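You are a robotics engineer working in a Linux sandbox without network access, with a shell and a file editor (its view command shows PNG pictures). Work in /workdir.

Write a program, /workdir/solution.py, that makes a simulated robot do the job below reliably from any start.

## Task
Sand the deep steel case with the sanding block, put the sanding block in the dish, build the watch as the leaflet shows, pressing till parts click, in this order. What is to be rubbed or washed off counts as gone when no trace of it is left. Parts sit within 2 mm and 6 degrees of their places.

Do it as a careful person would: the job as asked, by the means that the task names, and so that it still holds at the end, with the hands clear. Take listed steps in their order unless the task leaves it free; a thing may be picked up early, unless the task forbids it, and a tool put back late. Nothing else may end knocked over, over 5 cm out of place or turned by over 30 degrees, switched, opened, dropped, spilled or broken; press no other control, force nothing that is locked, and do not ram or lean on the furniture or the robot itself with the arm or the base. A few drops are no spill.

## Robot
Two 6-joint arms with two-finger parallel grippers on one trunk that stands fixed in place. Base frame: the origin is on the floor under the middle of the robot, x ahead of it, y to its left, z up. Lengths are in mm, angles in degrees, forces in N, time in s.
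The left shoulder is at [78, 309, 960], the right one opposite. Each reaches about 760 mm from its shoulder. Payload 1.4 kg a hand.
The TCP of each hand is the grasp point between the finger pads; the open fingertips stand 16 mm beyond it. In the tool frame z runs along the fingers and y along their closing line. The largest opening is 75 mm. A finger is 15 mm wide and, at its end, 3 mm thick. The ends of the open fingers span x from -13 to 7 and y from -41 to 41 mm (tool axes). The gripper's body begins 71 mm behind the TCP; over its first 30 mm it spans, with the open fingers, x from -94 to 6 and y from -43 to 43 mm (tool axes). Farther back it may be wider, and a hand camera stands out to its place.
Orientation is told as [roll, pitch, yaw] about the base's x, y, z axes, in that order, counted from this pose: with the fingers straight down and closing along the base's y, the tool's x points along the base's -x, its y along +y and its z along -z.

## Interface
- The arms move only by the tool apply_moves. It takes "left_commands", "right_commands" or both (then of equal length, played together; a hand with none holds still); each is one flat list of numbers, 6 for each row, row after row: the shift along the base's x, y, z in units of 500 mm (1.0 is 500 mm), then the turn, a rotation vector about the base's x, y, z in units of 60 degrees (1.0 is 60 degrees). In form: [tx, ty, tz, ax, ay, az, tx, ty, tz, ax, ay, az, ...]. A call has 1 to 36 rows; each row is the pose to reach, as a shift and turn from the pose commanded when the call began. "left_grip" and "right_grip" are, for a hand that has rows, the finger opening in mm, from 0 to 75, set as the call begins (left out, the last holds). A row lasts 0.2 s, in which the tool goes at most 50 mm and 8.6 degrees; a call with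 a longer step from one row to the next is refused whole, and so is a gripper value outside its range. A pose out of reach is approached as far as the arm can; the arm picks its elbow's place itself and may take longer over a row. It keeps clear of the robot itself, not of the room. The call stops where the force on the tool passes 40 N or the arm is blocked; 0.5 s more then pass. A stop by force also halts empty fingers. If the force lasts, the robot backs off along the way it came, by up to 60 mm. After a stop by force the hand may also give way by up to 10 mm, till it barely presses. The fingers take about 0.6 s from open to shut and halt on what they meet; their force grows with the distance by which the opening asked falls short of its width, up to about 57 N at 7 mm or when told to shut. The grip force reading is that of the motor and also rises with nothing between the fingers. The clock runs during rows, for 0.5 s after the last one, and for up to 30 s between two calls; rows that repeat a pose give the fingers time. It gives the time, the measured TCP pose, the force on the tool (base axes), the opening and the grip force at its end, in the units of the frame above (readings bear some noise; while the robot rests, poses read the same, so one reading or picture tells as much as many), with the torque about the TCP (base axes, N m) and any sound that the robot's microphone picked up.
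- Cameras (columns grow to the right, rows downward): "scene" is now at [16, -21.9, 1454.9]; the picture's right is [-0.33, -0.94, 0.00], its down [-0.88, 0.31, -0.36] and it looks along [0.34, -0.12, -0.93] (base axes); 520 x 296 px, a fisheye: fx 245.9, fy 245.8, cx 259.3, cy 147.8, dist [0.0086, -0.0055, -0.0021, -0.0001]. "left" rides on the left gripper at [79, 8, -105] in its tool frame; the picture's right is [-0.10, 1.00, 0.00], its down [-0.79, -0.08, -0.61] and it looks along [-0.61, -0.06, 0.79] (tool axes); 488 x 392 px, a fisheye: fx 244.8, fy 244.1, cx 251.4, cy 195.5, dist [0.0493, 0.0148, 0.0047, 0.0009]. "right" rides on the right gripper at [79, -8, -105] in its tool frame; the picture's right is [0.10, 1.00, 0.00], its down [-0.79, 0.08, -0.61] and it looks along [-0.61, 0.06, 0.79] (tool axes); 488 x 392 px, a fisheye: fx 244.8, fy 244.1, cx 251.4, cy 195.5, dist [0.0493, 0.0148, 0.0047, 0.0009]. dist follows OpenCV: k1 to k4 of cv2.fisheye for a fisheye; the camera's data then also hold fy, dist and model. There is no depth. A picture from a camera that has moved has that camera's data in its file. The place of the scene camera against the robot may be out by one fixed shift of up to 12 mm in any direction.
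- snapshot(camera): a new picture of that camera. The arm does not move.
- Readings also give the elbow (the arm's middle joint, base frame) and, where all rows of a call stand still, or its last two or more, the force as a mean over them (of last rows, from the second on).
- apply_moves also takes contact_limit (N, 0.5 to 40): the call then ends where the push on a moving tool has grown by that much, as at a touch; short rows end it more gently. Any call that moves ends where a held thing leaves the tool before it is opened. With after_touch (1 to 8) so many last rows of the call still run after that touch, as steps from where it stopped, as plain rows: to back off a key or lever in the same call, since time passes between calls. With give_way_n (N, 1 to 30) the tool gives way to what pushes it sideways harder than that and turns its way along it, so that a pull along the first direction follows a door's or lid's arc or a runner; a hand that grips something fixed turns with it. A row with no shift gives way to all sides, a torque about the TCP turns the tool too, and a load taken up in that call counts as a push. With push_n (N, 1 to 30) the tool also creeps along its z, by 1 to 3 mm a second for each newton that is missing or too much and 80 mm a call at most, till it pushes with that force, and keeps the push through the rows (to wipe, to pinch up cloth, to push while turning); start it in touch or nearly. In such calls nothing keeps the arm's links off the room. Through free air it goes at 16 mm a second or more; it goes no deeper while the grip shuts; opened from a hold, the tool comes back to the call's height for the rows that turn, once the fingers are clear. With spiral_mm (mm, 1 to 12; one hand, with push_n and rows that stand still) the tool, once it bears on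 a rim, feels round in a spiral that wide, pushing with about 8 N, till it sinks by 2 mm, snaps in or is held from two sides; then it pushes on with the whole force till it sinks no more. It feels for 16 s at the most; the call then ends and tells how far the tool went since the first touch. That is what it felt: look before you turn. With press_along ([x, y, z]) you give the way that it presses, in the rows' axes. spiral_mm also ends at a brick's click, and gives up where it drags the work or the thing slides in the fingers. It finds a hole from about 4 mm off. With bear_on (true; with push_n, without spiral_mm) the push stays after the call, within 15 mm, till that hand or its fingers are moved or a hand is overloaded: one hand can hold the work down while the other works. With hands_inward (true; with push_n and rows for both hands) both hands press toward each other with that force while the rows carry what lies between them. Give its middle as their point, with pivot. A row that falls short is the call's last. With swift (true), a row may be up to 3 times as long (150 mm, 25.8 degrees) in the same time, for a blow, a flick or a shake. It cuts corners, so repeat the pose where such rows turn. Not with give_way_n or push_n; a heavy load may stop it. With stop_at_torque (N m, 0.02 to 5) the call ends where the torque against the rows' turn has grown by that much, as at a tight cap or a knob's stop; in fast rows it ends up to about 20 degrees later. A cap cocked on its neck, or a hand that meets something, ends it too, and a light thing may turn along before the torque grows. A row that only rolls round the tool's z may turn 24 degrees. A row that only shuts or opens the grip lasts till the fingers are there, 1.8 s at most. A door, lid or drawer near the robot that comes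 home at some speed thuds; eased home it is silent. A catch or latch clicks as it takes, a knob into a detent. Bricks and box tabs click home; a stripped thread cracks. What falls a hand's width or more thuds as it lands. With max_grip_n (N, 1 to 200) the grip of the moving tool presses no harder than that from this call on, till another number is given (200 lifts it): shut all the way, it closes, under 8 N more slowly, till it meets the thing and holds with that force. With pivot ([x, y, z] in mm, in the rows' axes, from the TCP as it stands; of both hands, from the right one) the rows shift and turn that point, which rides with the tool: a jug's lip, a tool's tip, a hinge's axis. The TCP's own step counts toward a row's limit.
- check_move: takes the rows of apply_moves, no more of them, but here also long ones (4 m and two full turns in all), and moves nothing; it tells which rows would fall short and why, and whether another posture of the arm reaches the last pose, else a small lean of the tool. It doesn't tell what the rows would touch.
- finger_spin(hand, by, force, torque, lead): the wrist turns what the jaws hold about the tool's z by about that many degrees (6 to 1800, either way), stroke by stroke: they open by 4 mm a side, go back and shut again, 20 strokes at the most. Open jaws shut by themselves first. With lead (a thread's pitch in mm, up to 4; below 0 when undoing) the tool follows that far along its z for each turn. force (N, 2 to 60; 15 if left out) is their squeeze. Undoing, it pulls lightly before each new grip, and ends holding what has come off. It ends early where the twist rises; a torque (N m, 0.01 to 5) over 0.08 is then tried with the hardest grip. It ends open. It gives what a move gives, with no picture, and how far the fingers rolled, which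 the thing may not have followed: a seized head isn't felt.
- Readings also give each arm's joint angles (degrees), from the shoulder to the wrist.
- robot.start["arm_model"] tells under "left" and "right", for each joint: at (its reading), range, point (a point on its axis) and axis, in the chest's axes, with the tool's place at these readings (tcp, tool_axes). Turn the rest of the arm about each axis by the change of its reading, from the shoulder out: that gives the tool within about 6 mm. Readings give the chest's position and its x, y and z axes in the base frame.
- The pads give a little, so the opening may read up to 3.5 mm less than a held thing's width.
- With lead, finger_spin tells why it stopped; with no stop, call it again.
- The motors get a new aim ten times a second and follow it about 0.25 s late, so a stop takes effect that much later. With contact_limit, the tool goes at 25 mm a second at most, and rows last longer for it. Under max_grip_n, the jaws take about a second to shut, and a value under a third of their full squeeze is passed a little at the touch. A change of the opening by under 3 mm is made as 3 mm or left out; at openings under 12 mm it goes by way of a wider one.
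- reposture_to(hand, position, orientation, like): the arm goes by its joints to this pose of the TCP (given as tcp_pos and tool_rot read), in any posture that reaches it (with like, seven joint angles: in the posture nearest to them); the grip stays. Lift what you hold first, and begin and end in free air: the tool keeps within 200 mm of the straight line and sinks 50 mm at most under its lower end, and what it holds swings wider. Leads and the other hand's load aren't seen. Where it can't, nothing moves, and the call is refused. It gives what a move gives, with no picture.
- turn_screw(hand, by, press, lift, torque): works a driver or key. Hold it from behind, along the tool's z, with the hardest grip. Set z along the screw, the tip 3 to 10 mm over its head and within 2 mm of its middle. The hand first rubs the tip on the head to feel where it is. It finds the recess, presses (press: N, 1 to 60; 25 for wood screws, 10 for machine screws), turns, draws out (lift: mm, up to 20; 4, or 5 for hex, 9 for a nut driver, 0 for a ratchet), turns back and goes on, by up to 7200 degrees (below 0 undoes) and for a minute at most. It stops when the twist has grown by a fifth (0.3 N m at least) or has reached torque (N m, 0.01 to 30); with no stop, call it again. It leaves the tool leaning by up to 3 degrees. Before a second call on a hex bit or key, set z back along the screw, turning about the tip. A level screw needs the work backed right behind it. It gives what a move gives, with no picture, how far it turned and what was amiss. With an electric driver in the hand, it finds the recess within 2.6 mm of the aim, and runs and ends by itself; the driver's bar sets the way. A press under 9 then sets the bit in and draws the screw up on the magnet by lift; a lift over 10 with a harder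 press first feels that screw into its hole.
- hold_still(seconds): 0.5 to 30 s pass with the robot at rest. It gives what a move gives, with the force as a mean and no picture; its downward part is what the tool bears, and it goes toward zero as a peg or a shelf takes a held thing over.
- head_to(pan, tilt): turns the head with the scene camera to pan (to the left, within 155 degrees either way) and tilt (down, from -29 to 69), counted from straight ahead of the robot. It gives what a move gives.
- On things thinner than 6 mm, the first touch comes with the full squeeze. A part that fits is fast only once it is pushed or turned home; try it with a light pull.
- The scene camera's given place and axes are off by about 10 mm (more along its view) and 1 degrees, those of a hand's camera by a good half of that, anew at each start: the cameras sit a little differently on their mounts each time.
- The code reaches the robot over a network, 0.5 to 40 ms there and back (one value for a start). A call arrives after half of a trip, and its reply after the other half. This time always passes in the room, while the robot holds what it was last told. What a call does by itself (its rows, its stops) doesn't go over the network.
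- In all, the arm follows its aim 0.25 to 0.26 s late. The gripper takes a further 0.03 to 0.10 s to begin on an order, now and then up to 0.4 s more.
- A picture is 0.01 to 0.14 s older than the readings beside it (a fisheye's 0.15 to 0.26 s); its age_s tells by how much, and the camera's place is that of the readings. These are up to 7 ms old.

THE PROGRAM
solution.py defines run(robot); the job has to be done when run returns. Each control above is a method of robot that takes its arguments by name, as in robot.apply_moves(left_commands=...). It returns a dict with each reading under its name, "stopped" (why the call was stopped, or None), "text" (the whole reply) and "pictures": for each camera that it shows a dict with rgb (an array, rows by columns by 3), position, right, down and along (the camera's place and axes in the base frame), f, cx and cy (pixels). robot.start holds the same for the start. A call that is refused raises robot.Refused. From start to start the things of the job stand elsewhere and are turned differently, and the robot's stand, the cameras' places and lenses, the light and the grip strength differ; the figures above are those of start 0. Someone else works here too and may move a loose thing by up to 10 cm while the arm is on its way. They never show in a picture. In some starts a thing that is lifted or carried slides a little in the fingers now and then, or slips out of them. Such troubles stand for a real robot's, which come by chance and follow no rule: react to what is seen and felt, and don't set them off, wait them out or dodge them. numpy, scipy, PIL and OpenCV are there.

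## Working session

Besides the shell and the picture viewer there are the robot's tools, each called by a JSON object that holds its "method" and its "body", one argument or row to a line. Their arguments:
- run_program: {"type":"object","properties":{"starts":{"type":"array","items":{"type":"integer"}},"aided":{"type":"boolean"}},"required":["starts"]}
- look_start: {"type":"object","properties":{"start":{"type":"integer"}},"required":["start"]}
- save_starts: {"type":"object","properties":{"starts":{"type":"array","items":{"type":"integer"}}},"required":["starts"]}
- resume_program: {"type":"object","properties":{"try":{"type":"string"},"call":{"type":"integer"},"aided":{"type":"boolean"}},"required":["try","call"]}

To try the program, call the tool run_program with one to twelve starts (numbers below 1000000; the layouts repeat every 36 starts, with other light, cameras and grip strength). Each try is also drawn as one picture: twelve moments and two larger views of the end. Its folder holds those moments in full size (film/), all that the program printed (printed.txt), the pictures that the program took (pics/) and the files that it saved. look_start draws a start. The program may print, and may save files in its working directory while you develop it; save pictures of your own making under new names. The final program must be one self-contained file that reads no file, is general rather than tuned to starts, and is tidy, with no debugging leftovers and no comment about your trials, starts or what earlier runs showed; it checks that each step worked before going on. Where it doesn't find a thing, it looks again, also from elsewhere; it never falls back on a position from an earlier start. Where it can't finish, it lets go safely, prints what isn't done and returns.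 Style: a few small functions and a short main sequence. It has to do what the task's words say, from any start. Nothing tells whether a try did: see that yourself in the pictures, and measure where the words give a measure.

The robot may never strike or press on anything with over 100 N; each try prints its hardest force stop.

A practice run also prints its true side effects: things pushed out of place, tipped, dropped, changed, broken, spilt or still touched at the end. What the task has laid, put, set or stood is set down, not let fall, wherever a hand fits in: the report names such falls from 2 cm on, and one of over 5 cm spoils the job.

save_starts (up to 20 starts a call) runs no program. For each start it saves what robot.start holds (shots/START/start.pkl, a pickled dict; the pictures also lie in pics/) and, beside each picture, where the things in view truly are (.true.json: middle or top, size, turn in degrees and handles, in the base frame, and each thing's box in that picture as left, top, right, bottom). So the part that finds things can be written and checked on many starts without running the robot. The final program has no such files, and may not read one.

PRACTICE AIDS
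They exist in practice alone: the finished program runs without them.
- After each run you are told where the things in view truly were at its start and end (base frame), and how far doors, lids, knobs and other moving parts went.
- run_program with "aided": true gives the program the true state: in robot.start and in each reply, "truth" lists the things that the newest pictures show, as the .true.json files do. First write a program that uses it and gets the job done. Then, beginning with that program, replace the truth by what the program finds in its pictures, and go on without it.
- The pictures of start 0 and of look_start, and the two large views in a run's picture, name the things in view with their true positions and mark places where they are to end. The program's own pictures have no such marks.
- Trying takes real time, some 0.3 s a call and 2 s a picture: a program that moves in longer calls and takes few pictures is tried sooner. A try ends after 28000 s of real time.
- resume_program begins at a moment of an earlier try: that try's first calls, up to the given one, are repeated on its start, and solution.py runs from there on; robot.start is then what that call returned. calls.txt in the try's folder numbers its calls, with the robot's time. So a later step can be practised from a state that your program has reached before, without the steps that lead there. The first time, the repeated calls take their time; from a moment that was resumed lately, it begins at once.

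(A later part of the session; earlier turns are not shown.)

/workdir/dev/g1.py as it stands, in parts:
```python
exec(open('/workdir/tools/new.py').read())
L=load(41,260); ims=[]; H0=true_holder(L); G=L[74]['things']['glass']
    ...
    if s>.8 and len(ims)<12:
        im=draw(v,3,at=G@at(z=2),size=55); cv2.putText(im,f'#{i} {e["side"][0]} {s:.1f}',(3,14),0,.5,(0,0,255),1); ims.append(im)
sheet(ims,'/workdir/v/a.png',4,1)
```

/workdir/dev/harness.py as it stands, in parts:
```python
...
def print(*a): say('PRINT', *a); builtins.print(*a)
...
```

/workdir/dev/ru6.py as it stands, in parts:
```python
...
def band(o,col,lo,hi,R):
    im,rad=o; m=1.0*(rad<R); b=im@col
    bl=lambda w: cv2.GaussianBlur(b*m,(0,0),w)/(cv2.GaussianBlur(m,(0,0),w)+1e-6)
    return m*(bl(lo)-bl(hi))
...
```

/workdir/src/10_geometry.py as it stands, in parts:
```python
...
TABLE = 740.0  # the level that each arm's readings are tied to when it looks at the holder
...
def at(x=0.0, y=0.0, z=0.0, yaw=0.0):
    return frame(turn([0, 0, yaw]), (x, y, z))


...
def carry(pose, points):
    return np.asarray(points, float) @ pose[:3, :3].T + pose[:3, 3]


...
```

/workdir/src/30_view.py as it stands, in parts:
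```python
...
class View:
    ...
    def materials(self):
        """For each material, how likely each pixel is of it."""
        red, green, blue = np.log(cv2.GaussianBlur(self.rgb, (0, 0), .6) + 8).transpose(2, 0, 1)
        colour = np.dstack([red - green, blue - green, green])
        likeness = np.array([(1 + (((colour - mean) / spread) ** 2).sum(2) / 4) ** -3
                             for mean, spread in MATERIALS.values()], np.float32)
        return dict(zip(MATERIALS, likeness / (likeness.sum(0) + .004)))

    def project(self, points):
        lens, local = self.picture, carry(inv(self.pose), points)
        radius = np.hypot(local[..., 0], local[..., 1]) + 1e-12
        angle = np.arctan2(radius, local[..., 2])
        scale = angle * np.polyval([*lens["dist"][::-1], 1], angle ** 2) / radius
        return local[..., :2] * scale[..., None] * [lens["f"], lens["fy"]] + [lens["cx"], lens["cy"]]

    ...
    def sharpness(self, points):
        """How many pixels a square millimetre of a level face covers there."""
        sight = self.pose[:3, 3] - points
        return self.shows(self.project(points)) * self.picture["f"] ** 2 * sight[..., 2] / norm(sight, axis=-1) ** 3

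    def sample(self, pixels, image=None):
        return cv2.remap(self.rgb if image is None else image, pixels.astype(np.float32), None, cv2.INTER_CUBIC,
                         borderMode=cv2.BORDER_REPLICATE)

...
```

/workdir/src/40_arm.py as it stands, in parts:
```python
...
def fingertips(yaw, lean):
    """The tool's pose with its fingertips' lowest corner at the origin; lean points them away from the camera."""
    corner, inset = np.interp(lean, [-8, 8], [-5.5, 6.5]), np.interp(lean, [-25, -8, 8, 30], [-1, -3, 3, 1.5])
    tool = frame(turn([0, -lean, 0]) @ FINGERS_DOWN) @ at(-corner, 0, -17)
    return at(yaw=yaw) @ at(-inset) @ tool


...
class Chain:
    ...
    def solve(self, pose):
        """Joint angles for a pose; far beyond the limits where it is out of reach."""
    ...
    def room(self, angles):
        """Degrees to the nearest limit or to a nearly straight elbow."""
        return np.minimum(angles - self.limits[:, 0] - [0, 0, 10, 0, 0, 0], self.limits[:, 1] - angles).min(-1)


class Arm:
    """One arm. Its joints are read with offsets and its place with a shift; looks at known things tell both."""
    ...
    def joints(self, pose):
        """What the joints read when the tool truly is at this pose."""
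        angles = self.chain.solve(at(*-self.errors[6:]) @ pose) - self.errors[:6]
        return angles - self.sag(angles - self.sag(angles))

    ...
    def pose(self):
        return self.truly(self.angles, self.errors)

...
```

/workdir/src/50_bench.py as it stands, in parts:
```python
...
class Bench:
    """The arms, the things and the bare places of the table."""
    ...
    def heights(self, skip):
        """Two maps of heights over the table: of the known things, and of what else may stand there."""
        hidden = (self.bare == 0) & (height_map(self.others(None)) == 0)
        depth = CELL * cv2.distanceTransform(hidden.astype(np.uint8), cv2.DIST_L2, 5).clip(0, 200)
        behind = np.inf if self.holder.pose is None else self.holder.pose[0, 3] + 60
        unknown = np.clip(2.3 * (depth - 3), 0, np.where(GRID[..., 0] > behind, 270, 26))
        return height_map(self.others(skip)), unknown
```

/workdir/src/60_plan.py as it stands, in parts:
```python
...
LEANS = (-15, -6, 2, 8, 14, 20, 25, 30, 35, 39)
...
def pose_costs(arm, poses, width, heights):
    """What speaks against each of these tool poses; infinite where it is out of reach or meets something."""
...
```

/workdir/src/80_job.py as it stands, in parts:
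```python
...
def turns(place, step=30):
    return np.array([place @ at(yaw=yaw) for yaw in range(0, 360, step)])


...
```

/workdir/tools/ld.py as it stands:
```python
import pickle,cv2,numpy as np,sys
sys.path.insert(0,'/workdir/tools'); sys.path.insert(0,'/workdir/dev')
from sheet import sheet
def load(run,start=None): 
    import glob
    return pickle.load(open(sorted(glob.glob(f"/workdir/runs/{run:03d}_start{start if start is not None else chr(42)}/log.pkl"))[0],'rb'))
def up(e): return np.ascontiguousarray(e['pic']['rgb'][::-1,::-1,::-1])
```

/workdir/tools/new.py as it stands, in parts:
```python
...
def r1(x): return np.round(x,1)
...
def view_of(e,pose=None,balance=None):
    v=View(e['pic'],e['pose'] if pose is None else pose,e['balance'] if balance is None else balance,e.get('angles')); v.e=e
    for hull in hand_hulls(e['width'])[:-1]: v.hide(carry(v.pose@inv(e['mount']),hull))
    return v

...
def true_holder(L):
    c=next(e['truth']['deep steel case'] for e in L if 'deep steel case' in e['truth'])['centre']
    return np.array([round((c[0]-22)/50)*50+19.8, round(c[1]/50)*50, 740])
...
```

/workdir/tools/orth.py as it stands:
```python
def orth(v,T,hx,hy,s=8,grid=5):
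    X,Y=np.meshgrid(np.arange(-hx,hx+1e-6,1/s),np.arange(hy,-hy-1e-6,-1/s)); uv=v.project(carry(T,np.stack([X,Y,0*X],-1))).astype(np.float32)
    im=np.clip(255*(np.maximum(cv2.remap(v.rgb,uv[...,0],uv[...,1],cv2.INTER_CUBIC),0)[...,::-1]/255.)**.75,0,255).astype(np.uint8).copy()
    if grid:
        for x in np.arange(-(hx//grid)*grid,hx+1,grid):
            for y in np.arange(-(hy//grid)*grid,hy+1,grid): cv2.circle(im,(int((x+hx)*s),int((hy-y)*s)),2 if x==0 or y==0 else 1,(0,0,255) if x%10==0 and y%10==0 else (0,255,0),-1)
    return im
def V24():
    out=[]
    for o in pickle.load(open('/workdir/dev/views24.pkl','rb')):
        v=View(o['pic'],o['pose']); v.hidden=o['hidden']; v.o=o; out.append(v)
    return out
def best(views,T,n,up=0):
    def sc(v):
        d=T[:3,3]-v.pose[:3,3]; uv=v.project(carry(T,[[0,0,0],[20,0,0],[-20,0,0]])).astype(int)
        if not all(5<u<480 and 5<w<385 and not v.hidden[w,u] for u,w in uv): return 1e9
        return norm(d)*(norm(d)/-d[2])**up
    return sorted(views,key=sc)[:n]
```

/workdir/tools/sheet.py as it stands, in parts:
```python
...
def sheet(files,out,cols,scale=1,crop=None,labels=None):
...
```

```bash
cd /workdir && ./lg 41 260 'STEP 7' 75 | cut -c1-210; cat tools/lay.py | head -30; cat dev/o4.py
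```

```text
1474.9 STEP 7 @1041
1474.9 > fit_cover glass 5 8 @1041
1474.9 > take glass 0.00 [] @1041
1474.9 route glass left tool (-115.1 259.5 36.3 y-105 t13.9) lean 14 goal 2 cpu 0.2
1490.9 detect glass ok #70 0.88 q 0.92 next [] (-114.9 260.6 16.8 y0 t0.2) T[-115 261 17..22 y-88 t0] E[0 -0.4 0.4]
1490.9 look #70 left (-115.8 254 46.9 y-104.9 t14.0) holder 0.87 shift [0.8 -0.9 0.8]
1490.9 detect glass any ok #70 0.88 q 0.92 next [0.1] (-114.8 260.6 16.8 y0 t0.2) T[-115 261 17..22 y-88 t0] E[0 -0.4 0.4]
1490.9 route glass left tool (-114.7 261 35.7 y-105 t13.8) lean 14 goal 2 cpu 0.2
1496.3 arrive [-1.1 0 -0.5] F [0.3, -0.3, -0.2]
1497.4 detect parts board ok #71 0.90 q 1.00 next [] (-86.9 225.5 -0.3 y92.1 t0.6) T[-87 227 0..19 y-88 t0] E[0 -1.5 0.2 0.1d]
1497.4 detect glass ok #71 0.82 q 0.88 next [] (-114.8 259.8 16.9 y0 t0.1) T[-115 261 17..22 y-88 t0] E[0 -1.2 0.5]
1497.4 look #71 left (-116.9 257.3 19.6 y-105.2 t13.9) holder 0.85 shift [0 0 0]
1503.2 look #72 left (-118.2 259 34.7 y-105.1 t13.6) holder 0.88 shift [-0.2 -0.1 0.1] | load q 0.65 d [0.2 0.2 -0.2][-0.2 0.2 0] at (-117.4 261.7 31.9 y0 t0.6) T[-118 262 32..37 y-89 t0] E[0.4 -0.3 0
1503.2 route glass left tool (-117.1 262.6 50.3 y-105.1 t13.6) lean 13 goal (-133.7 64.9 0 y0 t0.0) cpu 1.8
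1503.2 > set_aside left (-133.7 64.9 0 y0 t0.0) @1055
1503.2 > land left holder (-133.7 64.9 0 y0 t0.0) 3.50 4 @1055
1513.2 look #73 left (-133.5 64.7 48.4 y-105.2 t13.1) holder 0.95 shift [0.6 1.7 -1.1] | load q 0.14 d [0 0 0][0 0 0] at (-132.6 67.5 45.6 y0 t0.2) T[-133 68 44..50 y-89 t1] E[0.2 -0.6 1.2]
1518.8 arrive [0.7 -0.5 4.6] F [-0.3, 1.3, 3.9]
1520 look #74 left (-133.5 61.3 3.3 y-105.1 t13.2) holder 0.93 shift [0.4 -0.4 -0.1] | load q 0.76 d [-0.1 0 0.2][-0.1 0.2 -0] at (-132.7 64.1 0.7 y0.1 t0.1) T[-133 65 0..5 y-89 t1] E[0.1 -0.9 0.3]
1520 > let_go left @1065
1524.9 > take glass 0.00 [] @1068
1524.9 route glass left tool (-132.5 64.5 19.6 y-104.9 t14.1) lean 14 goal 2 cpu 0.2
1528.7 detect glass NO #75 0.01 q 0.04 next [] (-133.7 64.8 0 y0.1 t0.0) T[-133 66 0..5 y-89 t0] E[-0.9 -1.2 0.6]
1528.7 look #75 left (-135.2 60 46.1 y-105.3 t13.8) holder 0.95 shift [-1 -0.5 -0.5]
1528.7 detect glass any ok #75 0.49 q 0.71 next [0.32] (25.5 -40.8 6.7 y0 t0.0) T[-133 66 0..5 y-89 t0] E[158.3 -106.8 7.3]
1528.7 route glass right tool (26.5 -41.1 25.3 y-15 t8.0) lean 8 goal 0 cpu 0.1
1553.9 detect glass NO #76 0.11 q 0.05 next [] (24.6 -37.6 17.8 y-5.2 t36.6) T[-133 66 0..5 y-89 t0] E[158.8 -104.4 17.9]
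1553.9 look #76 right (27.1 -41.4 51.2 y-14.9 t7.6) holder 0.93 shift [-0.7 -0.4 1.6]
1553.9 detect glass any ok #76 0.57 q 0.79 next [0.28] (10.3 -255.5 1.6 y0 t5.3) T[-133 66 0..5 y-89 t0] E[143.1 -321.7 2.1]
1553.9 route glass right tool (11.2 -258.1 19.9 y-60.1 t3.3) lean 8 goal 0 cpu 0.1
1561.5 detect glass NO #77 0.32 q 0.46 next [] (8.9 -245.3 4.1 y-0.2 t8.3) T[-133 66 0..5 y-89 t0] E[141.7 -311.7 4.7]
1561.5 look #77 right (9.2 -255.3 45.5 y-59.7 t3.2) holder 0.15 shift [0 0 0]
1561.5 detect glass any NO #77 0.32 q 0.46 next [0.14] (8.9 -245.3 4.1 y-0.2 t8.3) T[-133 66 0..5 y-89 t0] E[141.7 -311.7 4.7]
1561.5 > search glass @1081
1568 look #78 right (-6 -254.9 123.7 y-0.4 t7.9) holder 0.94 shift [0.2 0 0.1]
1568 detect parts board any NO #78 0.00 q 0.00 next [] (-86.7 226.4 0 y92.2 t0.5) 
1568 detect strap rest any ok #78 0.68 q 0.96 next [] (-136.7 -204.5 0 y96.5 t0.0) T[-136 -205 0..17 y-83 t0] E[-0.9 0.5 0.5 -0.5d]
1568 detect dish any ok #78 0.88 q 1.00 next [0.29] (-6.3 -209.3 0.4 y70.6 t0.4) T[-5 -209 0..14 y71 t0] E[-1.5 -0.3 0.6 -0.4d]
1568 detect glass any NO #78 0.22 q 0.40 next [0.01] (-78.4 -455.3 -0.2 y0 t0.2) T[-133 66 0..5 y-89 t0] E[54.4 -521.3 0.4]
1574.8 look #79 right (-75.2 -184.3 126.1 y-0.2 t7.6) holder 0.95 shift [0.2 -0.1 0.1]
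1574.8 detect parts board any NO #79 0.05 q 0.21 next [] (-87.6 227.6 0.4 y92.9 t0.5) T[-87 227 0..19 y-88 t0] E[-0.7 0.6 0.9 0.9d]
1574.8 detect strap rest any ok #79 0.83 q 1.00 next [0.64] (-136.9 -205.2 0.8 y96.5 t0.2) T[-136 -205 0..17 y-83 t0] E[-1.1 -0.2 1.3 -0.5d]
1574.8 detect dish any ok #79 0.61 q 1.00 next [0.45] (-5.8 -209.2 0.2 y70.7 t0.2) T[-5 -209 0..14 y71 t0] E[-1.1 -0.2 0.4 -0.3d]
1574.8 detect glass any NO #79 0.34 q 0.60 next [0.14] (-74.6 -461.9 -0.3 y0 t0.2) T[-133 66 0..5 y-89 t0] E[58.2 -527.9 0.3]
1581.8 look #80 right (-76 -324.4 126.3 y-0.3 t7.7) holder 0.93 shift [-0.3 0.5 0.1]
1581.8 detect parts board any NO #80 0.00 q 0.00 next [] (-86.7 226.4 0 y92.2 t0.5) T[-87 227 0..19 y-88 t0] E[0.2 -0.5 0.5 0.2d]
1581.8 detect strap rest any ok #80 0.92 q 1.00 next [0.62] (-136.7 -205.5 0.1 y96.5 t0.6) T[-136 -205 0..17 y-83 t0] E[-0.8 -0.5 0.6 -0.5d]
1581.8 detect dish any ok #80 0.75 q 1.00 next [0.34] (-6.1 -210.2 0 y70.6 t0.1) T[-5 -209 0..14 y71 t0] E[-1.3 -1.2 0.2 -0.4d]
1581.8 detect glass any NO #80 0.42 q 0.58 next [0.21] (-76.9 -451.9 -0.1 y0 t0.1) T[-133 66 0..5 y-89 t0] E[55.9 -517.9 0.5]
1591.6 look #81 right (23 -172.8 127.9 y59.7 t8.0) holder 0.98 shift [0 0 0]
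1591.6 detect parts board any ok #81 0.39 q 1.00 next [] (-89.1 227.3 1.2 y92.4 t0.6) T[-87 227 0..19 y-88 t0] E[-2.2 0.3 1.7 0.4d]
1591.6 detect strap rest any ok #81 0.74 q 1.00 next [0.46] (-137.8 -204.8 1.1 y96.8 t0.8) T[-136 -205 0..17 y-83 t0] E[-1.8 0.2 1.6 -0.2d]
1591.6 detect dish any ok #81 0.81 q 1.00 next [0.34] (-6.5 -208.9 0.8 y71 t0.6) T[-5 -209 0..14 y71 t0] E[-1.6 0.2 1 -0.0d]
1591.6 detect glass any NO #81 0.14 q 0.23 next [0.14] (-110.3 -163.2 21.9 y0 t0.0) T[-133 66 0..5 y-89 t0] E[22.5 -229.2 22.5]
1602.3 look #82 right (21.5 -334.5 126.3 y-59.8 t7.8) holder 0.00 shift [0 0 0.1]
1602.3 detect parts board any NO #82 0.00 q 0.00 next [] (-89.1 227.3 1.2 y92.4 t0.6) 
1602.3 detect strap rest any NO #82 0.00 q 0.00 next [] (-137.8 -204.8 1.1 y96.8 t0.8) T[-136 -205 0..17 y-83 t0] E[-1.8 0.2 1.6 -0.2d]
1602.3 detect dish any ok #82 0.58 q 0.85 next [0.28] (-5.5 -209.4 0.8 y70.3 t0.6) T[-5 -209 0..14 y71 t0] E[-0.7 -0.3 1 -0.7d]
1602.3 detect glass any NO #82 0.34 q 0.54 next [0] (-82.4 -457.2 -0.1 y0 t0.0) T[-133 66 0..5 y-89 t0] E[50.4 -523.2 0.5]
1602.3 > survey @1096
1627 look #83 left (36.5 130.4 139.2 y0 t13.9) holder 0.89 shift [0.5 0 2]
1635.1 look #84 left (-86.9 189.7 124.2 y-0.1 t7.6) holder 0.95 shift [-1 0 -0.7]
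1640.9 look #85 left (-165.7 40.3 127.5 y-0.2 t7.7) holder 0.92 shift [-0.2 0.5 -0.3]
1661.9 look #86 right (-165.4 -128.5 125.6 y0.3 t7.9) holder 1.00 shift [0 0 0]
1668.6 look #87 right (-145.6 -297.5 126.6 y0.1 t7.8) holder 0.94 shift [0.2 0.2 0]
1676.2 look #88 right (-15.9 -219 127.9 y0.1 t8.0) holder 0.95 shift [0.2 -0.7 0.3]
1676.2 detect parts board any ok #84 0.96 q 1.00 next [0.44] (-86.4 228 -0.3 y92.3 t0.5) T[-87 227 0..19 y-88 t0] E[0.5 1 0.2 0.3d]
1676.2 detect strap rest any ok #87 0.86 q 1.00 next [0.45] (-136.8 -205.3 0 y96.6 t0.2) T[-136 -205 0..17 y-83 t0] E[-1 -0.3 0.5 -0.4d]
1676.2 detect dish any ok #88 0.83 q 1.00 next [0.29] (-5.9 -209.3 0.3 y70.8 t0.4) T[-5 -209 0..14 y71 t0] E[-1.1 -0.2 0.5 -0.2d]
1676.2 detect sanding block any ok #88 0.79 q 0.82 next [0.27] (-5.2 -210.9 4.9 y70.7 t0.4) T[-5 -211 4..26 y-109 t0] E[-0.4 0.2 0.9 -0.3d]
1676.2 detect tail strap any ok #88 0.63 q 0.95 next [0.48] (-121.6 -145.1 17.5 y-83.4 t0.0) T[-115 -202 17..21 y-83 t0] E[-0.3 0.6 0.4 -0.4d]
1676.2 detect buckle strap any ok #88 0.68 q 0.87 next [0.55] (-80.5 -57.4 0.1 y99.9 t0.5) T[-87 -17 0..4 y-80 t0] E[-1 1.7 -0.3 -0.1d]
1676.2 detect bezel any ok #84 0.87 q 0.91 next [0.21] (-113.2 192 17 y0 t0.3) T[-113 191 17..24 y-88 t0] E[-0.3 1 0.5]
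1676.2 detect glass any NO #87 0.44 q 0.67 next [0.43] (-70.8 -453.8 -0.2 y0 t0.2) T[-133 66 0..5 y-89 t0] E[62 -519.8 0.4]
1676.2 ! search Trouble('the glass is not to be seen')
import json,glob,pickle
def layout(n):
    T={}
    for f in sorted(glob.glob(f'/workdir/shots/{n}/pics/*.true.json')):
        d=json.load(open(f))
        for t in (d if isinstance(d,list) else d.get('things',d.get('truth',[]))):
            if 'centre' in t: T[t['name']]=t
    return T
# offline planner test on the true layouts: which holds / relays the planner picks
__name__='x'; exec(open('/workdir/dev/prof.py').read()); from lay import layout
def true_bench(n):
    T=layout(n); f=Arm.find_mount; Arm.find_mount=lambda a,p:None
    b=Bench(type('R',(),{'start':_START0})); Arm.find_mount=f
    for t in b.things[1:]:
        t.pose=true_pose(t.name,T)
    for t in b.trays: 
        if t.pose is not None: t.pose=levelled(t.pose,TABLE)
    b.bare[:]=(GRID[...,0]>170)&(GRID[...,0]<b.holder.pose[0,3]+70)&(abs(GRID[...,1])<400)&(cv2.dilate(height_map(b.others(None)),np.ones((3,3)))==0)
    for t in b.straps:
        if t.pose is not None: t.pose=resting(t,t.pose,height_map([o for o in b.others(t) if o not in b.straps]))
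    return b,T
def tell(b,thing,places,extra=0.,then=()):
    try:
        arm,hold,goal=route(b,thing,places,extra,then); tool=thing.pose@hold; lean=-np.degrees(np.arcsin(hold[2,0]))
        c=pose_costs(arm,tool[None],thing.width+9,b.heights(thing))[0]
        if not isinstance(goal,int): return f'{arm.side[0]} l{lean:.0f} c{c:.0f} RELAY'
        return f'{arm.side[0]} l{lean:.0f} x{carry(hold,TIP)[0]:.0f} c{c:.0f} e{arm.joints(tool)[2]:.0f}/{arm.joints(places[goal]@hold)[2]:.0f}'
    except Trouble as t: return 'NONE'
if len(sys.argv)>1:
  for n in (range(36) if sys.argv[1]=='all' else map(int,sys.argv[1:])):
    b,T=true_bench(n); C=b.case.pose; rolls=np.array([0,7,-7,14,-14]); out=[]
    miss=[t.name for t in b.things if t.pose is None]
    if b.block.pose is not None:
        F=C@at(x=10)@ON_RIM; later=[*F]+([] if b.dish.pose is None else [b.dish.pose@IN_DISH]); rad=lambda q:(ON_RIM[q,:,:2,0]@polar(1,QUARTERS[q]))**2
        out.append('blk '+tell(b,b.block,F[0],rad(0),later))
        try:
            arm,hold,_=route(b,b.block,F[0],rad(0),later); H=b.heights(b.block)
            cs=[pose_costs(arm,L@hold,33,H)+(rad(q) if q<4 else 0) for q,L in enumerate(later)]
            out[-1]+=' '+' '.join(f'{c.min():.0f}@{c.argmin()*30%180}' for c in cs)
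        except Trouble: pass
    for s in b.straps:
        if s.pose is not None: out.append(f'{s.name[:4]} t{tilt_of(s.pose):.0f}/{T[s.name]["tilt"]} '+tell(b,s,C@at(z=s.drop)@s.seat@np.array([frame(turn([r,0,0])) for r in rolls]),abs(rolls)/2))
    print(n,np.round(C[:2,3]).astype(int),' | '.join(out),miss or '')
```

```bash
cd /workdir && cat > dev/g2.py <<'E'
exec(open('/workdir/tools/new.py').read())
L=load(41,260); H0=true_holder(L)
G=at(*(L[74]['things']['holder'][:3,3]+(-133,65.5,0)))
ims=[]
for i,e in enumerate(L):
    if i<75: continue
    v=view_of(e); s=v.sharpness(G[None,:3,3])[0]
    if s>.8 and len(ims)<12:
        g=np.dstack([*np.mgrid[-36:36:.3,-36:36:.3],np.full((240,240),3.)]); im=v.sample(v.project(carry(G,g)))
        im=cv2.GaussianBlur(im,(0,0),1.5)
        lg=np.log(im+5); lum=lg.mean(2); hue=lg[...,2]-lg[...,0]; gr=lg[...,1]-lum
        f=lambda a,k:np.clip(128+k*(a-np.median(a)),0,255).astype(np.uint8)
        row=np.hstack([np.clip(im[...,::-1],0,255).astype(np.uint8)]+[cv2.cvtColor(x,cv2.COLOR_GRAY2BGR) for x in (f(lum,700),f(hue,1200),f(gr,3000))])
        cv2.putText(row,f'#{i} {e["side"][0]} {s:.1f}',(3,14),0,.5,(0,0,255),1); ims.append(row)
        r=np.hypot(g[...,0],g[...,1]); print(i,r1(s),[r1(np.median(im[(r>a)&(r<b)],0)) for a,b in ((5,14),(16,19),(23,27))])
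sheet(ims[:10],'/workdir/v/a.png',2,.9)
E
python3 dev/g2.py
```

```text
75 1.7 [array([ 87.7,  99.1, 113.3], dtype=float32), array([ 90.9, 103.1, 117.1], dtype=float32), array([ 81.5,  93.5, 110.7], dtype=float32)]
92 1.0 [array([161.4, 181.9, 209.9], dtype=float32), array([153.1, 176. , 203.9], dtype=float32), array([159.4, 179.4, 210.1], dtype=float32)]
103 1.0 [array([159.3, 179.5, 207.1], dtype=float32), array([150.1, 172.9, 200.4], dtype=float32), array([156.9, 176.9, 208.6], dtype=float32)]
113 0.9 [array([153.5, 172.7, 199.4], dtype=float32), array([144. , 165.8, 191.5], dtype=float32), array([150.5, 170. , 199.7], dtype=float32)]
126 0.9 [array([150.6, 171.9, 199. ], dtype=float32), array([144.9, 168.4, 195.1], dtype=float32), array([154.3, 175.3, 206.5], dtype=float32)]
136 0.9 [array([151.7, 170.9, 196.9], dtype=float32), array([141.4, 163. , 188.4], dtype=float32), array([147.9, 167.2, 196.1], dtype=float32)]
149 0.9 [array([140.3, 160.3, 185.4], dtype=float32), array([135.9, 157.4, 182.8], dtype=float32), array([144.1, 163.8, 193.1], dtype=float32)]
160 0.9 [array([138.1, 158.1, 183. ], dtype=float32), array([133.3, 153.8, 179.1], dtype=float32), array([141.8, 161.4, 190.3], dtype=float32)]
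171 0.9 [array([154.4, 176.4, 204.1], dtype=float32), array([149.3, 173.4, 201.6], dtype=float32), array([159. , 180.7, 212.5], dtype=float32)]
```

View /workdir/v/a.png

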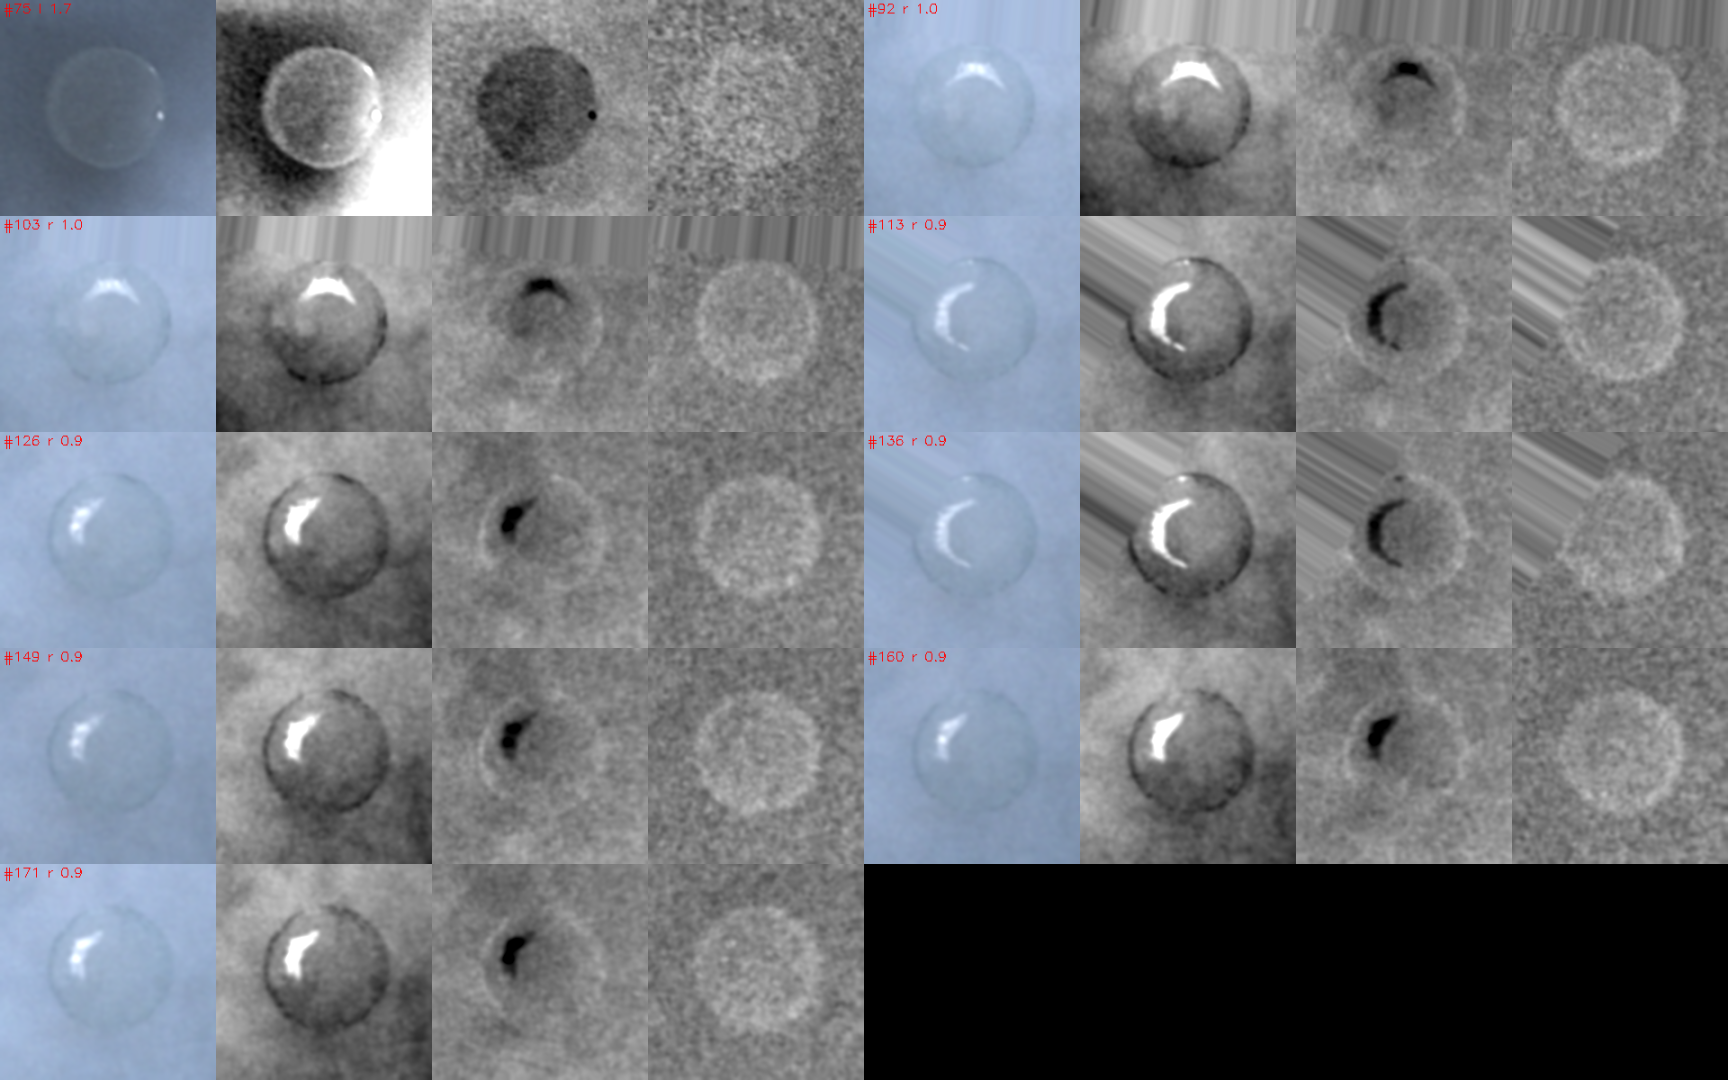

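```bash
cd /workdir && cat > dev/g3.py <<'E'
exec(open('/workdir/tools/new.py').read())
L=load(41,260); H0=true_holder(L)
G=at(*(L[74]['things']['holder'][:3,3]+(-133,65.5,0)))
def faint(view,points,cell,blur,wg,wh,eps,rad=19.6,bw=4):
    px=view.project(points)
    table=view.sample(px,cv2.erode(cv2.blur(view.materials['table'],(5,5)),np.ones((3,3))))>.5
    clear=table&(view.sharpness(points)>.15)
    r,g,b=np.log(view.sample(px,cv2.GaussianBlur(view.rgb,(0,0),blur))+8).transpose(2,0,1)*100
    pic=np.dstack([g,wg*(2*g-r-b),wh*(b-r)])
    pic=cv2.GaussianBlur(pic,(0,0),.7/cell)
    slope=(np.gradient(pic,axis=0)+1j*np.gradient(pic,axis=1))/cell
    n=int(26/cell); off=cell*(np.arange(-n,n+1)[:,None]+1j*np.arange(-n,n+1)); band=np.exp(-(abs(off)-rad)**2/bw)
    return fftconvolve(clear*(slope**2).sum(2)/((abs(slope)**2).sum(2)+eps),band/band.sum()*np.exp(-2j*np.angle(off)),'same').real
V=[(i,view_of(e)) for i,e in enumerate(L) if i>=75]
V=[(i,v) for i,v in V if v.sharpness(G[None,:3,3])[0]>.4][:22]
print([(i,r1(v.sharpness(G[None,:3,3])[0])) for i,v in V])
for cell,blur,wg,wh,eps,rad in ((2,.6,0,0,.1,19.6),(2,.6,1,1,.1,19.6),(1,.6,0,0,.1,19.6),(1,.6,.5,.5,.1,19.6),(1,.6,1,1,.1,19.6),(1,.6,.5,.5,.1,20.5),(1,1,.5,.5,.1,19.6)):
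    pts=np.dstack([*np.mgrid[200:620:cell,-300:300:cell],np.full((int(420/cell),int(600/cell)),TABLE+2.5)]); d=norm(pts[...,:2]-G[:2,3],axis=2); T=[];F=[];E=[]
    for i,v in V:
        s=faint(v,pts,cell,blur,wg,wh,eps,rad); k=np.unravel_index(np.where(d<8,s,-1).argmax(),s.shape); T.append(s[k]); F.append(s[d>12].max()); E.append(d[k])
    print(cell,blur,wg,wh,eps,rad); print('  T',(np.array(T)*100).astype(int)); print('  F',(np.array(F)*100).astype(int)); print('  E',np.round(E).astype(int))
E
python3 dev/g3.py
```

```text
[(75, np.float64(1.7)), (84, np.float64(0.7)), (85, np.float64(0.8)), (89, np.float64(0.8)), (90, np.float64(0.6)), (91, np.float64(0.4)), (92, np.float64(1.0)), (93, np.float64(0.6)), (95, np.float64(0.7)), (96, np.float64(0.8)), (100, np.float64(0.8)), (101, np.float64(0.6)), (102, np.float64(0.4)), (103, np.float64(1.0)), (104, np.float64(0.6)), (106, np.float64(0.7)), (107, np.float64(0.8)), (113, np.float64(0.9)), (114, np.float64(0.7)), (118, np.float64(0.7)), (119, np.float64(0.8)), (123, np.float64(0.8))]
2 0.6 0 0 0.1 19.6
  T [51 44 37 35 27 42 27 45 40 37 37 36 41 25 47 46 33 31 47 42 37 34]
  F [38 45 36 44 36 36 40 48 46 38 51 34 35 38 45 45 32 33 36 42 35 48]
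  E [1 1 1 4 1 3 2 3 1 1 3 6 3 2 1 1 2 4 3 3 2 3]
2 0.6 1 1 0.1 19.6
  T [54 49 42 41 35 42 39 53 46 42 47 38 47 37 48 47 40 39 51 50 44 41]
  F [36 42 31 39 35 33 36 43 44 34 45 32 33 37 41 36 33 31 33 38 32 41]
  E [1 1 1 2 1 2 1 2 1 1 2 1 2 1 2 2 2 3 3 1 2 3]
1 0.6 0 0 0.1 19.6
  T [57 46 39 41 26 45 27 49 48 40 39 32 47 25 50 52 37 32 50 45 38 35]
  F [36 41 32 42 35 35 38 44 44 37 47 33 33 39 43 41 30 33 36 39 34 46]
  E [2 2 1 2 1 3 2 3 1 1 2 1 2 2 1 0 0 2 3 1 1 2]
1 0.6 0.5 0.5 0.1 19.6
  T [59 49 42 43 31 45 34 52 50 43 43 34 49 29 51 53 40 38 53 48 41 40]
  F [35 41 30 40 35 35 35 43 43 36 45 32 33 37 42 38 30 33 35 38 33 44]
  E [1 1 1 1 1 2 1 3 1 0 2 1 2 1 1 0 0 2 3 1 1 2]
1 0.6 1 1 0.1 19.6
  T [59 52 43 44 35 44 40 54 52 45 47 37 50 35 52 52 43 41 55 52 44 44]
  F [32 39 29 35 33 33 32 40 42 33 41 31 32 34 39 33 30 31 33 37 30 38]
  E [1 1 0 1 1 2 0 2 1 0 1 1 1 0 1 0 0 2 2 1 1 2]
1 0.6 0.5 0.5 0.1 20.5
  T [58 58 43 46 33 53 37 60 59 42 48 35 57 32 60 62 39 39 60 58 42 39]
  F [34 38 29 38 36 35 33 38 41 34 47 32 32 36 38 39 30 31 35 38 32 43]
  E [1 1 1 1 1 1 1 2 1 1 1 1 2 0 2 0 1 2 2 1 1 2]
1 1 0.5 0.5 0.1 19.6
  T [60 52 43 43 34 44 35 53 51 42 44 36 47 30 52 53 42 39 56 49 41 42]
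  F [38 49 37 47 41 38 41 49 50 38 52 38 39 41 48 47 36 37 39 47 38 50]
  E [1 1 1 2 1 3 2 3 1 0 2 0 3 3 1 0 0 2 1 1 0 2]
```

```bash
cd /workdir && cat > dev/g3.py <<'E'
exec(open('/workdir/tools/new.py').read())
L=load(41,260); H0=true_holder(L)
G=at(*(L[74]['things']['holder'][:3,3]+(-133,65.5,0)))
def faint(view,points,cell,w,rad,sig,mode):
    px=view.project(points)
    clear=(view.sample(px,cv2.erode(cv2.blur(view.materials['table'],(5,5)),np.ones((3,3))))>.5)&(view.sharpness(points)>.15)
    pic=view.sample(px,cv2.GaussianBlur(np.log(view.rgb+8)@np.float32(w),(0,0),1))*100
    pic=cv2.GaussianBlur(pic,(0,0),sig/cell)
    slope=(np.gradient(pic,axis=0)+1j*np.gradient(pic,axis=1))/cell
    n=int(26/cell); off=cell*(np.arange(-n,n+1)[:,None]+1j*np.arange(-n,n+1)); band=np.exp(-(abs(off)-rad)**2/3)
    return fftconvolve(clear*slope/np.sqrt(abs(slope)**2+mode),band/band.sum()*np.exp(-1j*np.angle(off)),'same').real
V=[(i,view_of(e)) for i,e in enumerate(L) if i>=75]
V=[(i,v) for i,v in V if v.sharpness(G[None,:3,3])[0]>.4][:22]
for cell,w,rad,sig,mode in ((2,(0,1,-1),20.5,1,.01),(2,(-.5,1,-.5),20.5,1,.01),(2,(-.25,1,-.75),20.5,1,.01),(2,(-.25,1,-.75),20.5,1.8,.003),(1,(-.25,1,-.75),20.5,1,.01),(2,(-.25,1,-.75),21.5,1.4,.01),(2,(-.25,1,-.75),19.5,1.4,.01)):
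    pts=np.dstack([*np.mgrid[200:620:cell,-300:300:cell],np.full((int(420/cell),int(600/cell)),TABLE+2.5)]); d=norm(pts[...,:2]-G[:2,3],axis=2); T=[];F=[];E=[]
    for i,v in V:
        s=faint(v,pts,cell,w,rad,sig,mode); k=np.unravel_index(np.where(d<8,s,-1).argmax(),s.shape); T.append(s[k]); F.append(s[d>12].max()); E.append(d[k])
    print(cell,w,rad,sig,mode); print('  T',(np.array(T)*100).astype(int)); print('  F',(np.array(F)*100).astype(int)); print('  E',np.round(E).astype(int))
E
python3 dev/g3.py
```

```text
2 (0, 1, -1) 20.5 1 0.01
  T [91 75 87 78 88 73 74 79 78 91 81 89 75 66 78 70 90 56 72 76 90 81]
  F [44 48 59 50 45 49 53 41 42 52 50 46 54 49 46 46 54 48 55 45 52 51]
  E [1 1 2 2 1 2 1 2 2 2 2 1 1 1 2 2 2 2 2 1 2 2]
2 (-0.5, 1, -0.5) 20.5 1 0.01
  T [70 81 59 76 68 77 74 82 83 63 84 72 80 69 83 80 70 62 77 82 62 79]
  F [37 41 46 40 41 38 42 39 38 48 40 39 35 43 39 39 38 37 37 38 37 45]
  E [1 2 2 2 1 2 1 2 2 2 2 1 1 1 2 2 2 2 2 2 2 2]
2 (-0.25, 1, -0.75) 20.5 1 0.01
  T [87 81 79 81 83 80 75 85 84 85 85 83 81 69 84 78 85 61 80 84 83 83]
  F [38 38 51 43 42 37 44 35 34 43 37 38 48 39 41 40 48 39 47 38 47 46]
  E [1 1 2 2 1 2 1 2 1 2 2 1 1 1 2 1 2 2 2 1 2 2]
2 (-0.25, 1, -0.75) 20.5 1.8 0.003
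  T [94 90 89 90 91 89 86 92 92 92 93 92 90 86 92 88 94 70 89 92 92 91]
  F [53 50 65 56 56 50 58 47 47 53 48 49 60 49 55 53 62 53 60 53 66 59]
  E [1 1 2 2 1 2 1 2 2 2 2 1 1 1 2 2 2 2 2 1 2 2]
1 (-0.25, 1, -0.75) 20.5 1 0.01
  T [85 83 79 80 83 79 74 84 84 83 84 85 80 70 82 79 85 63 78 83 84 83]
  F [35 38 49 44 40 38 44 34 36 43 38 38 47 39 40 38 48 37 47 38 45 46]
  E [1 0 0 2 1 2 1 2 1 2 1 0 1 1 2 1 1 2 2 1 0 1]
2 (-0.25, 1, -0.75) 21.5 1.4 0.01
  T [89 83 83 80 86 81 72 88 87 85 83 87 82 72 86 82 86 62 84 86 86 82]
  F [42 42 50 43 41 36 45 39 37 46 39 38 43 38 45 39 47 44 46 41 55 52]
  E [1 2 2 2 1 2 1 2 1 2 2 1 1 1 2 1 2 2 2 1 2 2]
2 (-0.25, 1, -0.75) 19.5 1.4 0.01
  T [83 76 76 78 77 75 75 77 76 82 84 78 79 72 78 71 85 61 72 77 81 79]
  F [45 39 61 43 44 42 47 37 36 48 41 41 49 44 37 44 51 44 44 43 48 49]
  E [1 1 2 2 1 2 1 2 2 2 2 1 2 1 2 1 2 3 2 1 2 2]
```

```bash
cd /workdir && cat dev/prof.py | head -30; cat > dev/g4.py <<'E'
exec(open('/workdir/tools/new.py').read())
def state_bench(run,start,step):
    R=[s for s in pickle.load(open(f'/workdir/runs/{run:03d}_start{start}/states.pkl','rb')) if s['step']==step][0]
    f=Arm.find_mount; Arm.find_mount=lambda a,p:None
    b=Bench(type('R',(),{'start':{**_START0,**R['start']}})); Arm.find_mount=f
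    T={t.name:t for t in b.things}
    for n,d in R['things'].items(): vars(T[n]).update(d)
    for a,d in zip(b.arms,R['arms']): vars(a).update(d); a.load=a.load and T[a.load]
    b.parts=[T[n] for n in R['loose']]; b.bare=np.unpackbits(R['bare'])[:b.bare.size].reshape(b.bare.shape); b.active=next((a for a in b.arms if a.side==R['active']),None)
    return b
if __name__=='__main__':
    b=state_bench(41,260,7); L=load(41,260); g=b.glass; print(r1(b.case.pose[:3,3]))
    places=b.case.pose@at(z=2)@turns(g.seat); H=b.heights(g)
    for arm in b.arms:
        for lean in LEANS:
            hold=g.grips[0]@fingertips(0,lean); P=(b.case.pose@at(z=2)@turns(g.seat,15))@hold; Q=g.pose@np.array(g.grips)@fingertips(0,lean)
            f=lambda P:' '.join('  .' if c>99 else f'{c:3.0f}' for c in pose_costs(arm,P,48,H))
            print(arm.side[0],f'{lean:3d}',f(P),'|',f(Q))
E
python3 dev/g4.py
```

```text
exec(open('/workdir/tools/new.py').read())
import time,cProfile,pstats,resource
def bench_at(run,st,step):
    S=[s for s in pickle.load(open(f'/workdir/runs/{run:03d}_start{st}/states.pkl','rb')) if s['step']==step][0]
    f=Arm.find_mount; Arm.find_mount=lambda a,p:None
    b=Bench(type('R',(),{'start':{**_START0,**S['start']}})); Arm.find_mount=f
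    T={t.name:t for t in b.things}
    for n,d in S['things'].items(): vars(T[n]).update(d)
    for a,d in zip(b.arms,S['arms']): vars(a).update(d); a.load=a.load and T[a.load]
    b.parts=[T[n] for n in S['loose']]; b.bare=np.unpackbits(S['bare'])[:b.bare.size].reshape(b.bare.shape); return b
if __name__=='__main__':
    b=bench_at(32,1,6); L=load(32,1); e=L[24]; a=b.arms[e['side']=='right']; a.errors=e['errors']; a.angles=e['angles']
    def T(n,f):
        t=time.process_time(); w=time.time(); f(); print(n,round(time.process_time()-t,2),round(time.time()-w,2),resource.getrusage(0).ru_maxrss//1024)
    a.look=lambda:view_of(e); a.travel=lambda *x:None; b.use=lambda a:None
    P=cProfile.Profile(); P.enable()
    T('look',lambda:b.look(a)); T('detect',lambda:b.detect([view_of(e)],b.ring)); T('detect',lambda:b.detect([view_of(e)],b.buckle))
    T('heights',lambda:b.heights(None)); T('route',lambda:route(b,b.ring,b.case.pose@turns(b.ring.seat)))
    T('look_at',lambda:look_at(b,b.case.middle)); T('survey',lambda:[b.detect([view_of(x) for x in L[:8]],t) for t in b.loose])
    P.disable(); pstats.Stats(P).sort_stats('tottime').print_stats(12)
[473.8 -55.9 761.7]
l -15   .   .   .   .   4   7   .   .   .   .   .   .   .   5   4   .   .   .   .   .   .   .   .   . |   4   4   4   4   4   4   4   4   .   .   .   .   .   .   .   4   4   4   4   4   4   4   4   4
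l  -6   .   .   .   .   1   .   .   .   .   .   .   .   .   3   .   .   .   .   .   .   .   .   .   . |   1   1   1   1   1   1   1   3   .   .   .   .   .   .   .   2   1   1   1   1   1   1   1   1
l   2   .   .   .   .   .   .   .   .   .   .   .   .   .   3   .   .   .   .   .   .   .   .   .   . |   0   0   0   0   0   0   0   .   .   .   .   .   .   .   .   2   0   0   0   0   0   0   0   0
l   8   .   .   .   .   .   .   .   .   .   .   .   .   .   .   .   .   .   .   .   .   .   .   .   . |   0   0   0   0   0   0   0   .   .   .   .   .   .   .   .   3   0   0   0   0   0   0   0   0
l  14   .   .   .   .   .   .   .   .   .   .   .   .   .   .   .   .   .   .   .   1   0   0   0   . |   0   0   0   0   0   0   1   .   .   .   .   .   .   .   .   .   0   0   0   0   0   0   0   0
l  20   1   1   .   .   .   .   .   .   .   .   .   .   .   .   .   .   .   1   1   1   1   1   1   1 |   1   1   1   1   1   1   3   .   .   .   .   .   .   .   .   .   2   1   1   1   1   1   1   1
l  25   2   2   .   .   .   .   .   .   .   .   .   .   .   .   .   .   2   2   2   2   2   2   2   2 |   2   2   2   2   2   2   .   .   .   .   .   .   .   .   .   .   4   2   2   2   2   2   2   2
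l  30   3   3   6   .   .   .   .   .   .   .   .   .   .   .   .   .   3   3   3   3   3   3   3   3 |   3   3   3   3   3   4   .   .   .   .   .   .   .   .   .   .   7   3   3   3   3   3   3   3
l  35   5   5   5   .   .   .   .   .   .   .   .   .   .   .   .   .   5   5   5   5   5   5   5   5 |   5   5   5   5   5   6   .   .   .   .   .   .   .   .   .   .   .   5   5   5   5   5   5   5
l  39   7   7   7   .   .   .   .   .   .   .   .   .   .   .   .   .   7   7   7   7   7   7   7   7 |   7   7   7   7   7   9   .   .   .   .   .   .   .   .   .   .   .   7   7   7   7   7   7   7
r -15   .   .   .   .   .   .   .   4   4   4   .   .   .   .   .   .   .   .   4   4   4   .   .   . |   .   .   .   .   .   .   .   .   .   .   .   .   .   .   .   .   .   .   .   .   .   .   .   .
r  -6   .   .   .   .   .   .   3   1   1   1   .   .   .   .   .   .   .   .   3   1   1   2   .   . |   .   .   .   .   .   .   .   .   .   .   .   .   .   .   .   .   .   .   .   .   .   .   .   .
r   2   1   2   2   1   1   0   0   0   0   1   .   .   .   .   .   .   .   .   2   0   0   0   0   1 |   .   .   .   .   .   .   .   .   .   .   .   .   .   .   .   .   .   .   .   .   .   .   .   .
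r   8   0   0   0   0   0   0   0   0   0   1   .   .   .   .   .   .   .   .   3   0   0   0   0   0 |   .   .   .   .   .   .   .   .   .   .   .   .   .   .   .   .   .   .   .   .   .   .   .   .
r  14   0   0   0   0   0   0   0   0   0   2   .   .   .   .   .   .   .   .   .   0   0   0   0   0 |   .   .   .   .   .   .   .   .   .   .   .   .   .   .   .   .   .   .   .   .   .   .   .   .
r  20   1   1   1   1   1   1   1   1   1   3   .   .   .   .   .   .   .   .   .   1   1   1   1   1 |   .   .   .   .   .   .   .   .   .   .   .   .   .   .   .   .   .   .   .   .   .   .   .   .
r  25   2   2   2   2   2   2   2   2   2   6   .   .   .   .   .   .   .   .   .   3   2   2   2   2 |   .   .   .   .   .   .   .   .   .   .   .   .   .   .   .   .   .   .   .   .   .   .   .   .
r  30   3   3   3   3   3   3   3   3   4   .   .   .   .   .   .   .   .   .   .   5   3   3   3   3 |   .   .   3   3   3   3   3   .   .   .   .   .   .   .   .   .   .   .   .   .   .   .   .   .
r  35   5   5   5   5   5   5   5   5   7   .   .   .   .   .   .   .   .   .   .   9   5   5   5   5 |   .   .   5   5   5   5   5   5   .   .   .   .   .   .   .   .   .   .   .   .   .   .   .   .
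r  39   7   7   7   7   7   7   7   7  10   .   .   .   .   .   .   .   .   .   .   .   7   7   7   7 |   .   .   7   7   7   7   7   7   .   .   .   .   .   .   .   .   .   .   .   .   .   .   .   .
```

```bash
cd /workdir && cat > dev/g5.py <<'E'
__name__='x'; exec(open('/workdir/dev/g4.py').read())
b=state_bench(41,260,7); g=b.glass; arm=b.arms[0]; print(arm.chain.limits.T)
for lean in (20,16,15,14,13.5,13,12,10):
    P=b.case.pose@at(z=2)@g.seat@at(yaw=-45)@g.grips[0]@fingertips(0,lean); a=arm.joints(P); c=arm.joints(at(z=46)@P)
    print(lean,r1(a),r1(arm.chain.room(a)),r1(c),r1(arm.chain.room(c)),r1(arm.chain.solve(at(*-arm.errors[6:])@P)))
E
python3 dev/g5.py
```

```text
[[-148.  -88.    2.  -88.    2. -118.]
 [ 173.  118.  175.   88.  178.  118.]]
20 [41.7 59.2 57.8 40.6 92.1  2.5] 45.8 [41.7 56.8 51.8 49.  92.1  2.5] 39.0 [41.5 58.8 58.4 42.8 91.2  3.3]
16 [41.6 65.2 45.7 50.8 91.9  2.4] 33.7 [41.6 64.2 37.  60.4 91.9  2.4] 25.0 [41.4 64.8 46.2 53.  90.9  3.3]
15 [41.6 67.  41.9 53.8 91.8  2.4] 29.9 [41.6 66.9 31.6 64.1 91.8  2.4] 19.6 [41.4 66.7 42.5 55.9 90.9  3.3]
14 [41.6 69.2 37.6 57.  91.7  2.4] 25.6 [41.6 70.8 23.9 69.  91.7  2.4] 11.9 [41.3 68.9 38.1 59.  90.8  3.2]
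13.5 [41.6 70.4 35.1 58.7 91.7  2.4] 23.1 [41.6 75.5 14.3 74.4 91.7  2.4] 2.3 [41.3 70.1 35.7 60.8 90.8  3.2]
13 [41.6 71.8 32.3 60.6 91.7  2.4] 20.3 [ 999.3 1002.1  997.6  997.6  999.9  998.2] -909.6 [41.3 71.5 32.9 62.7 90.7  3.2]
12 [41.6 75.5 24.9 65.4 91.6  2.4] 12.9 [ 999.3 1002.1  997.6  997.6  999.9  998.2] -909.6 [41.3 75.2 25.5 67.4 90.7  3.2]
10 [ 999.3 1002.1  997.6  997.6  999.9  998.2] -909.6 [ 999.3 1002.1  997.6  997.6  999.9  998.2] -909.6 [999. 999. 999. 999. 999. 999.]
```

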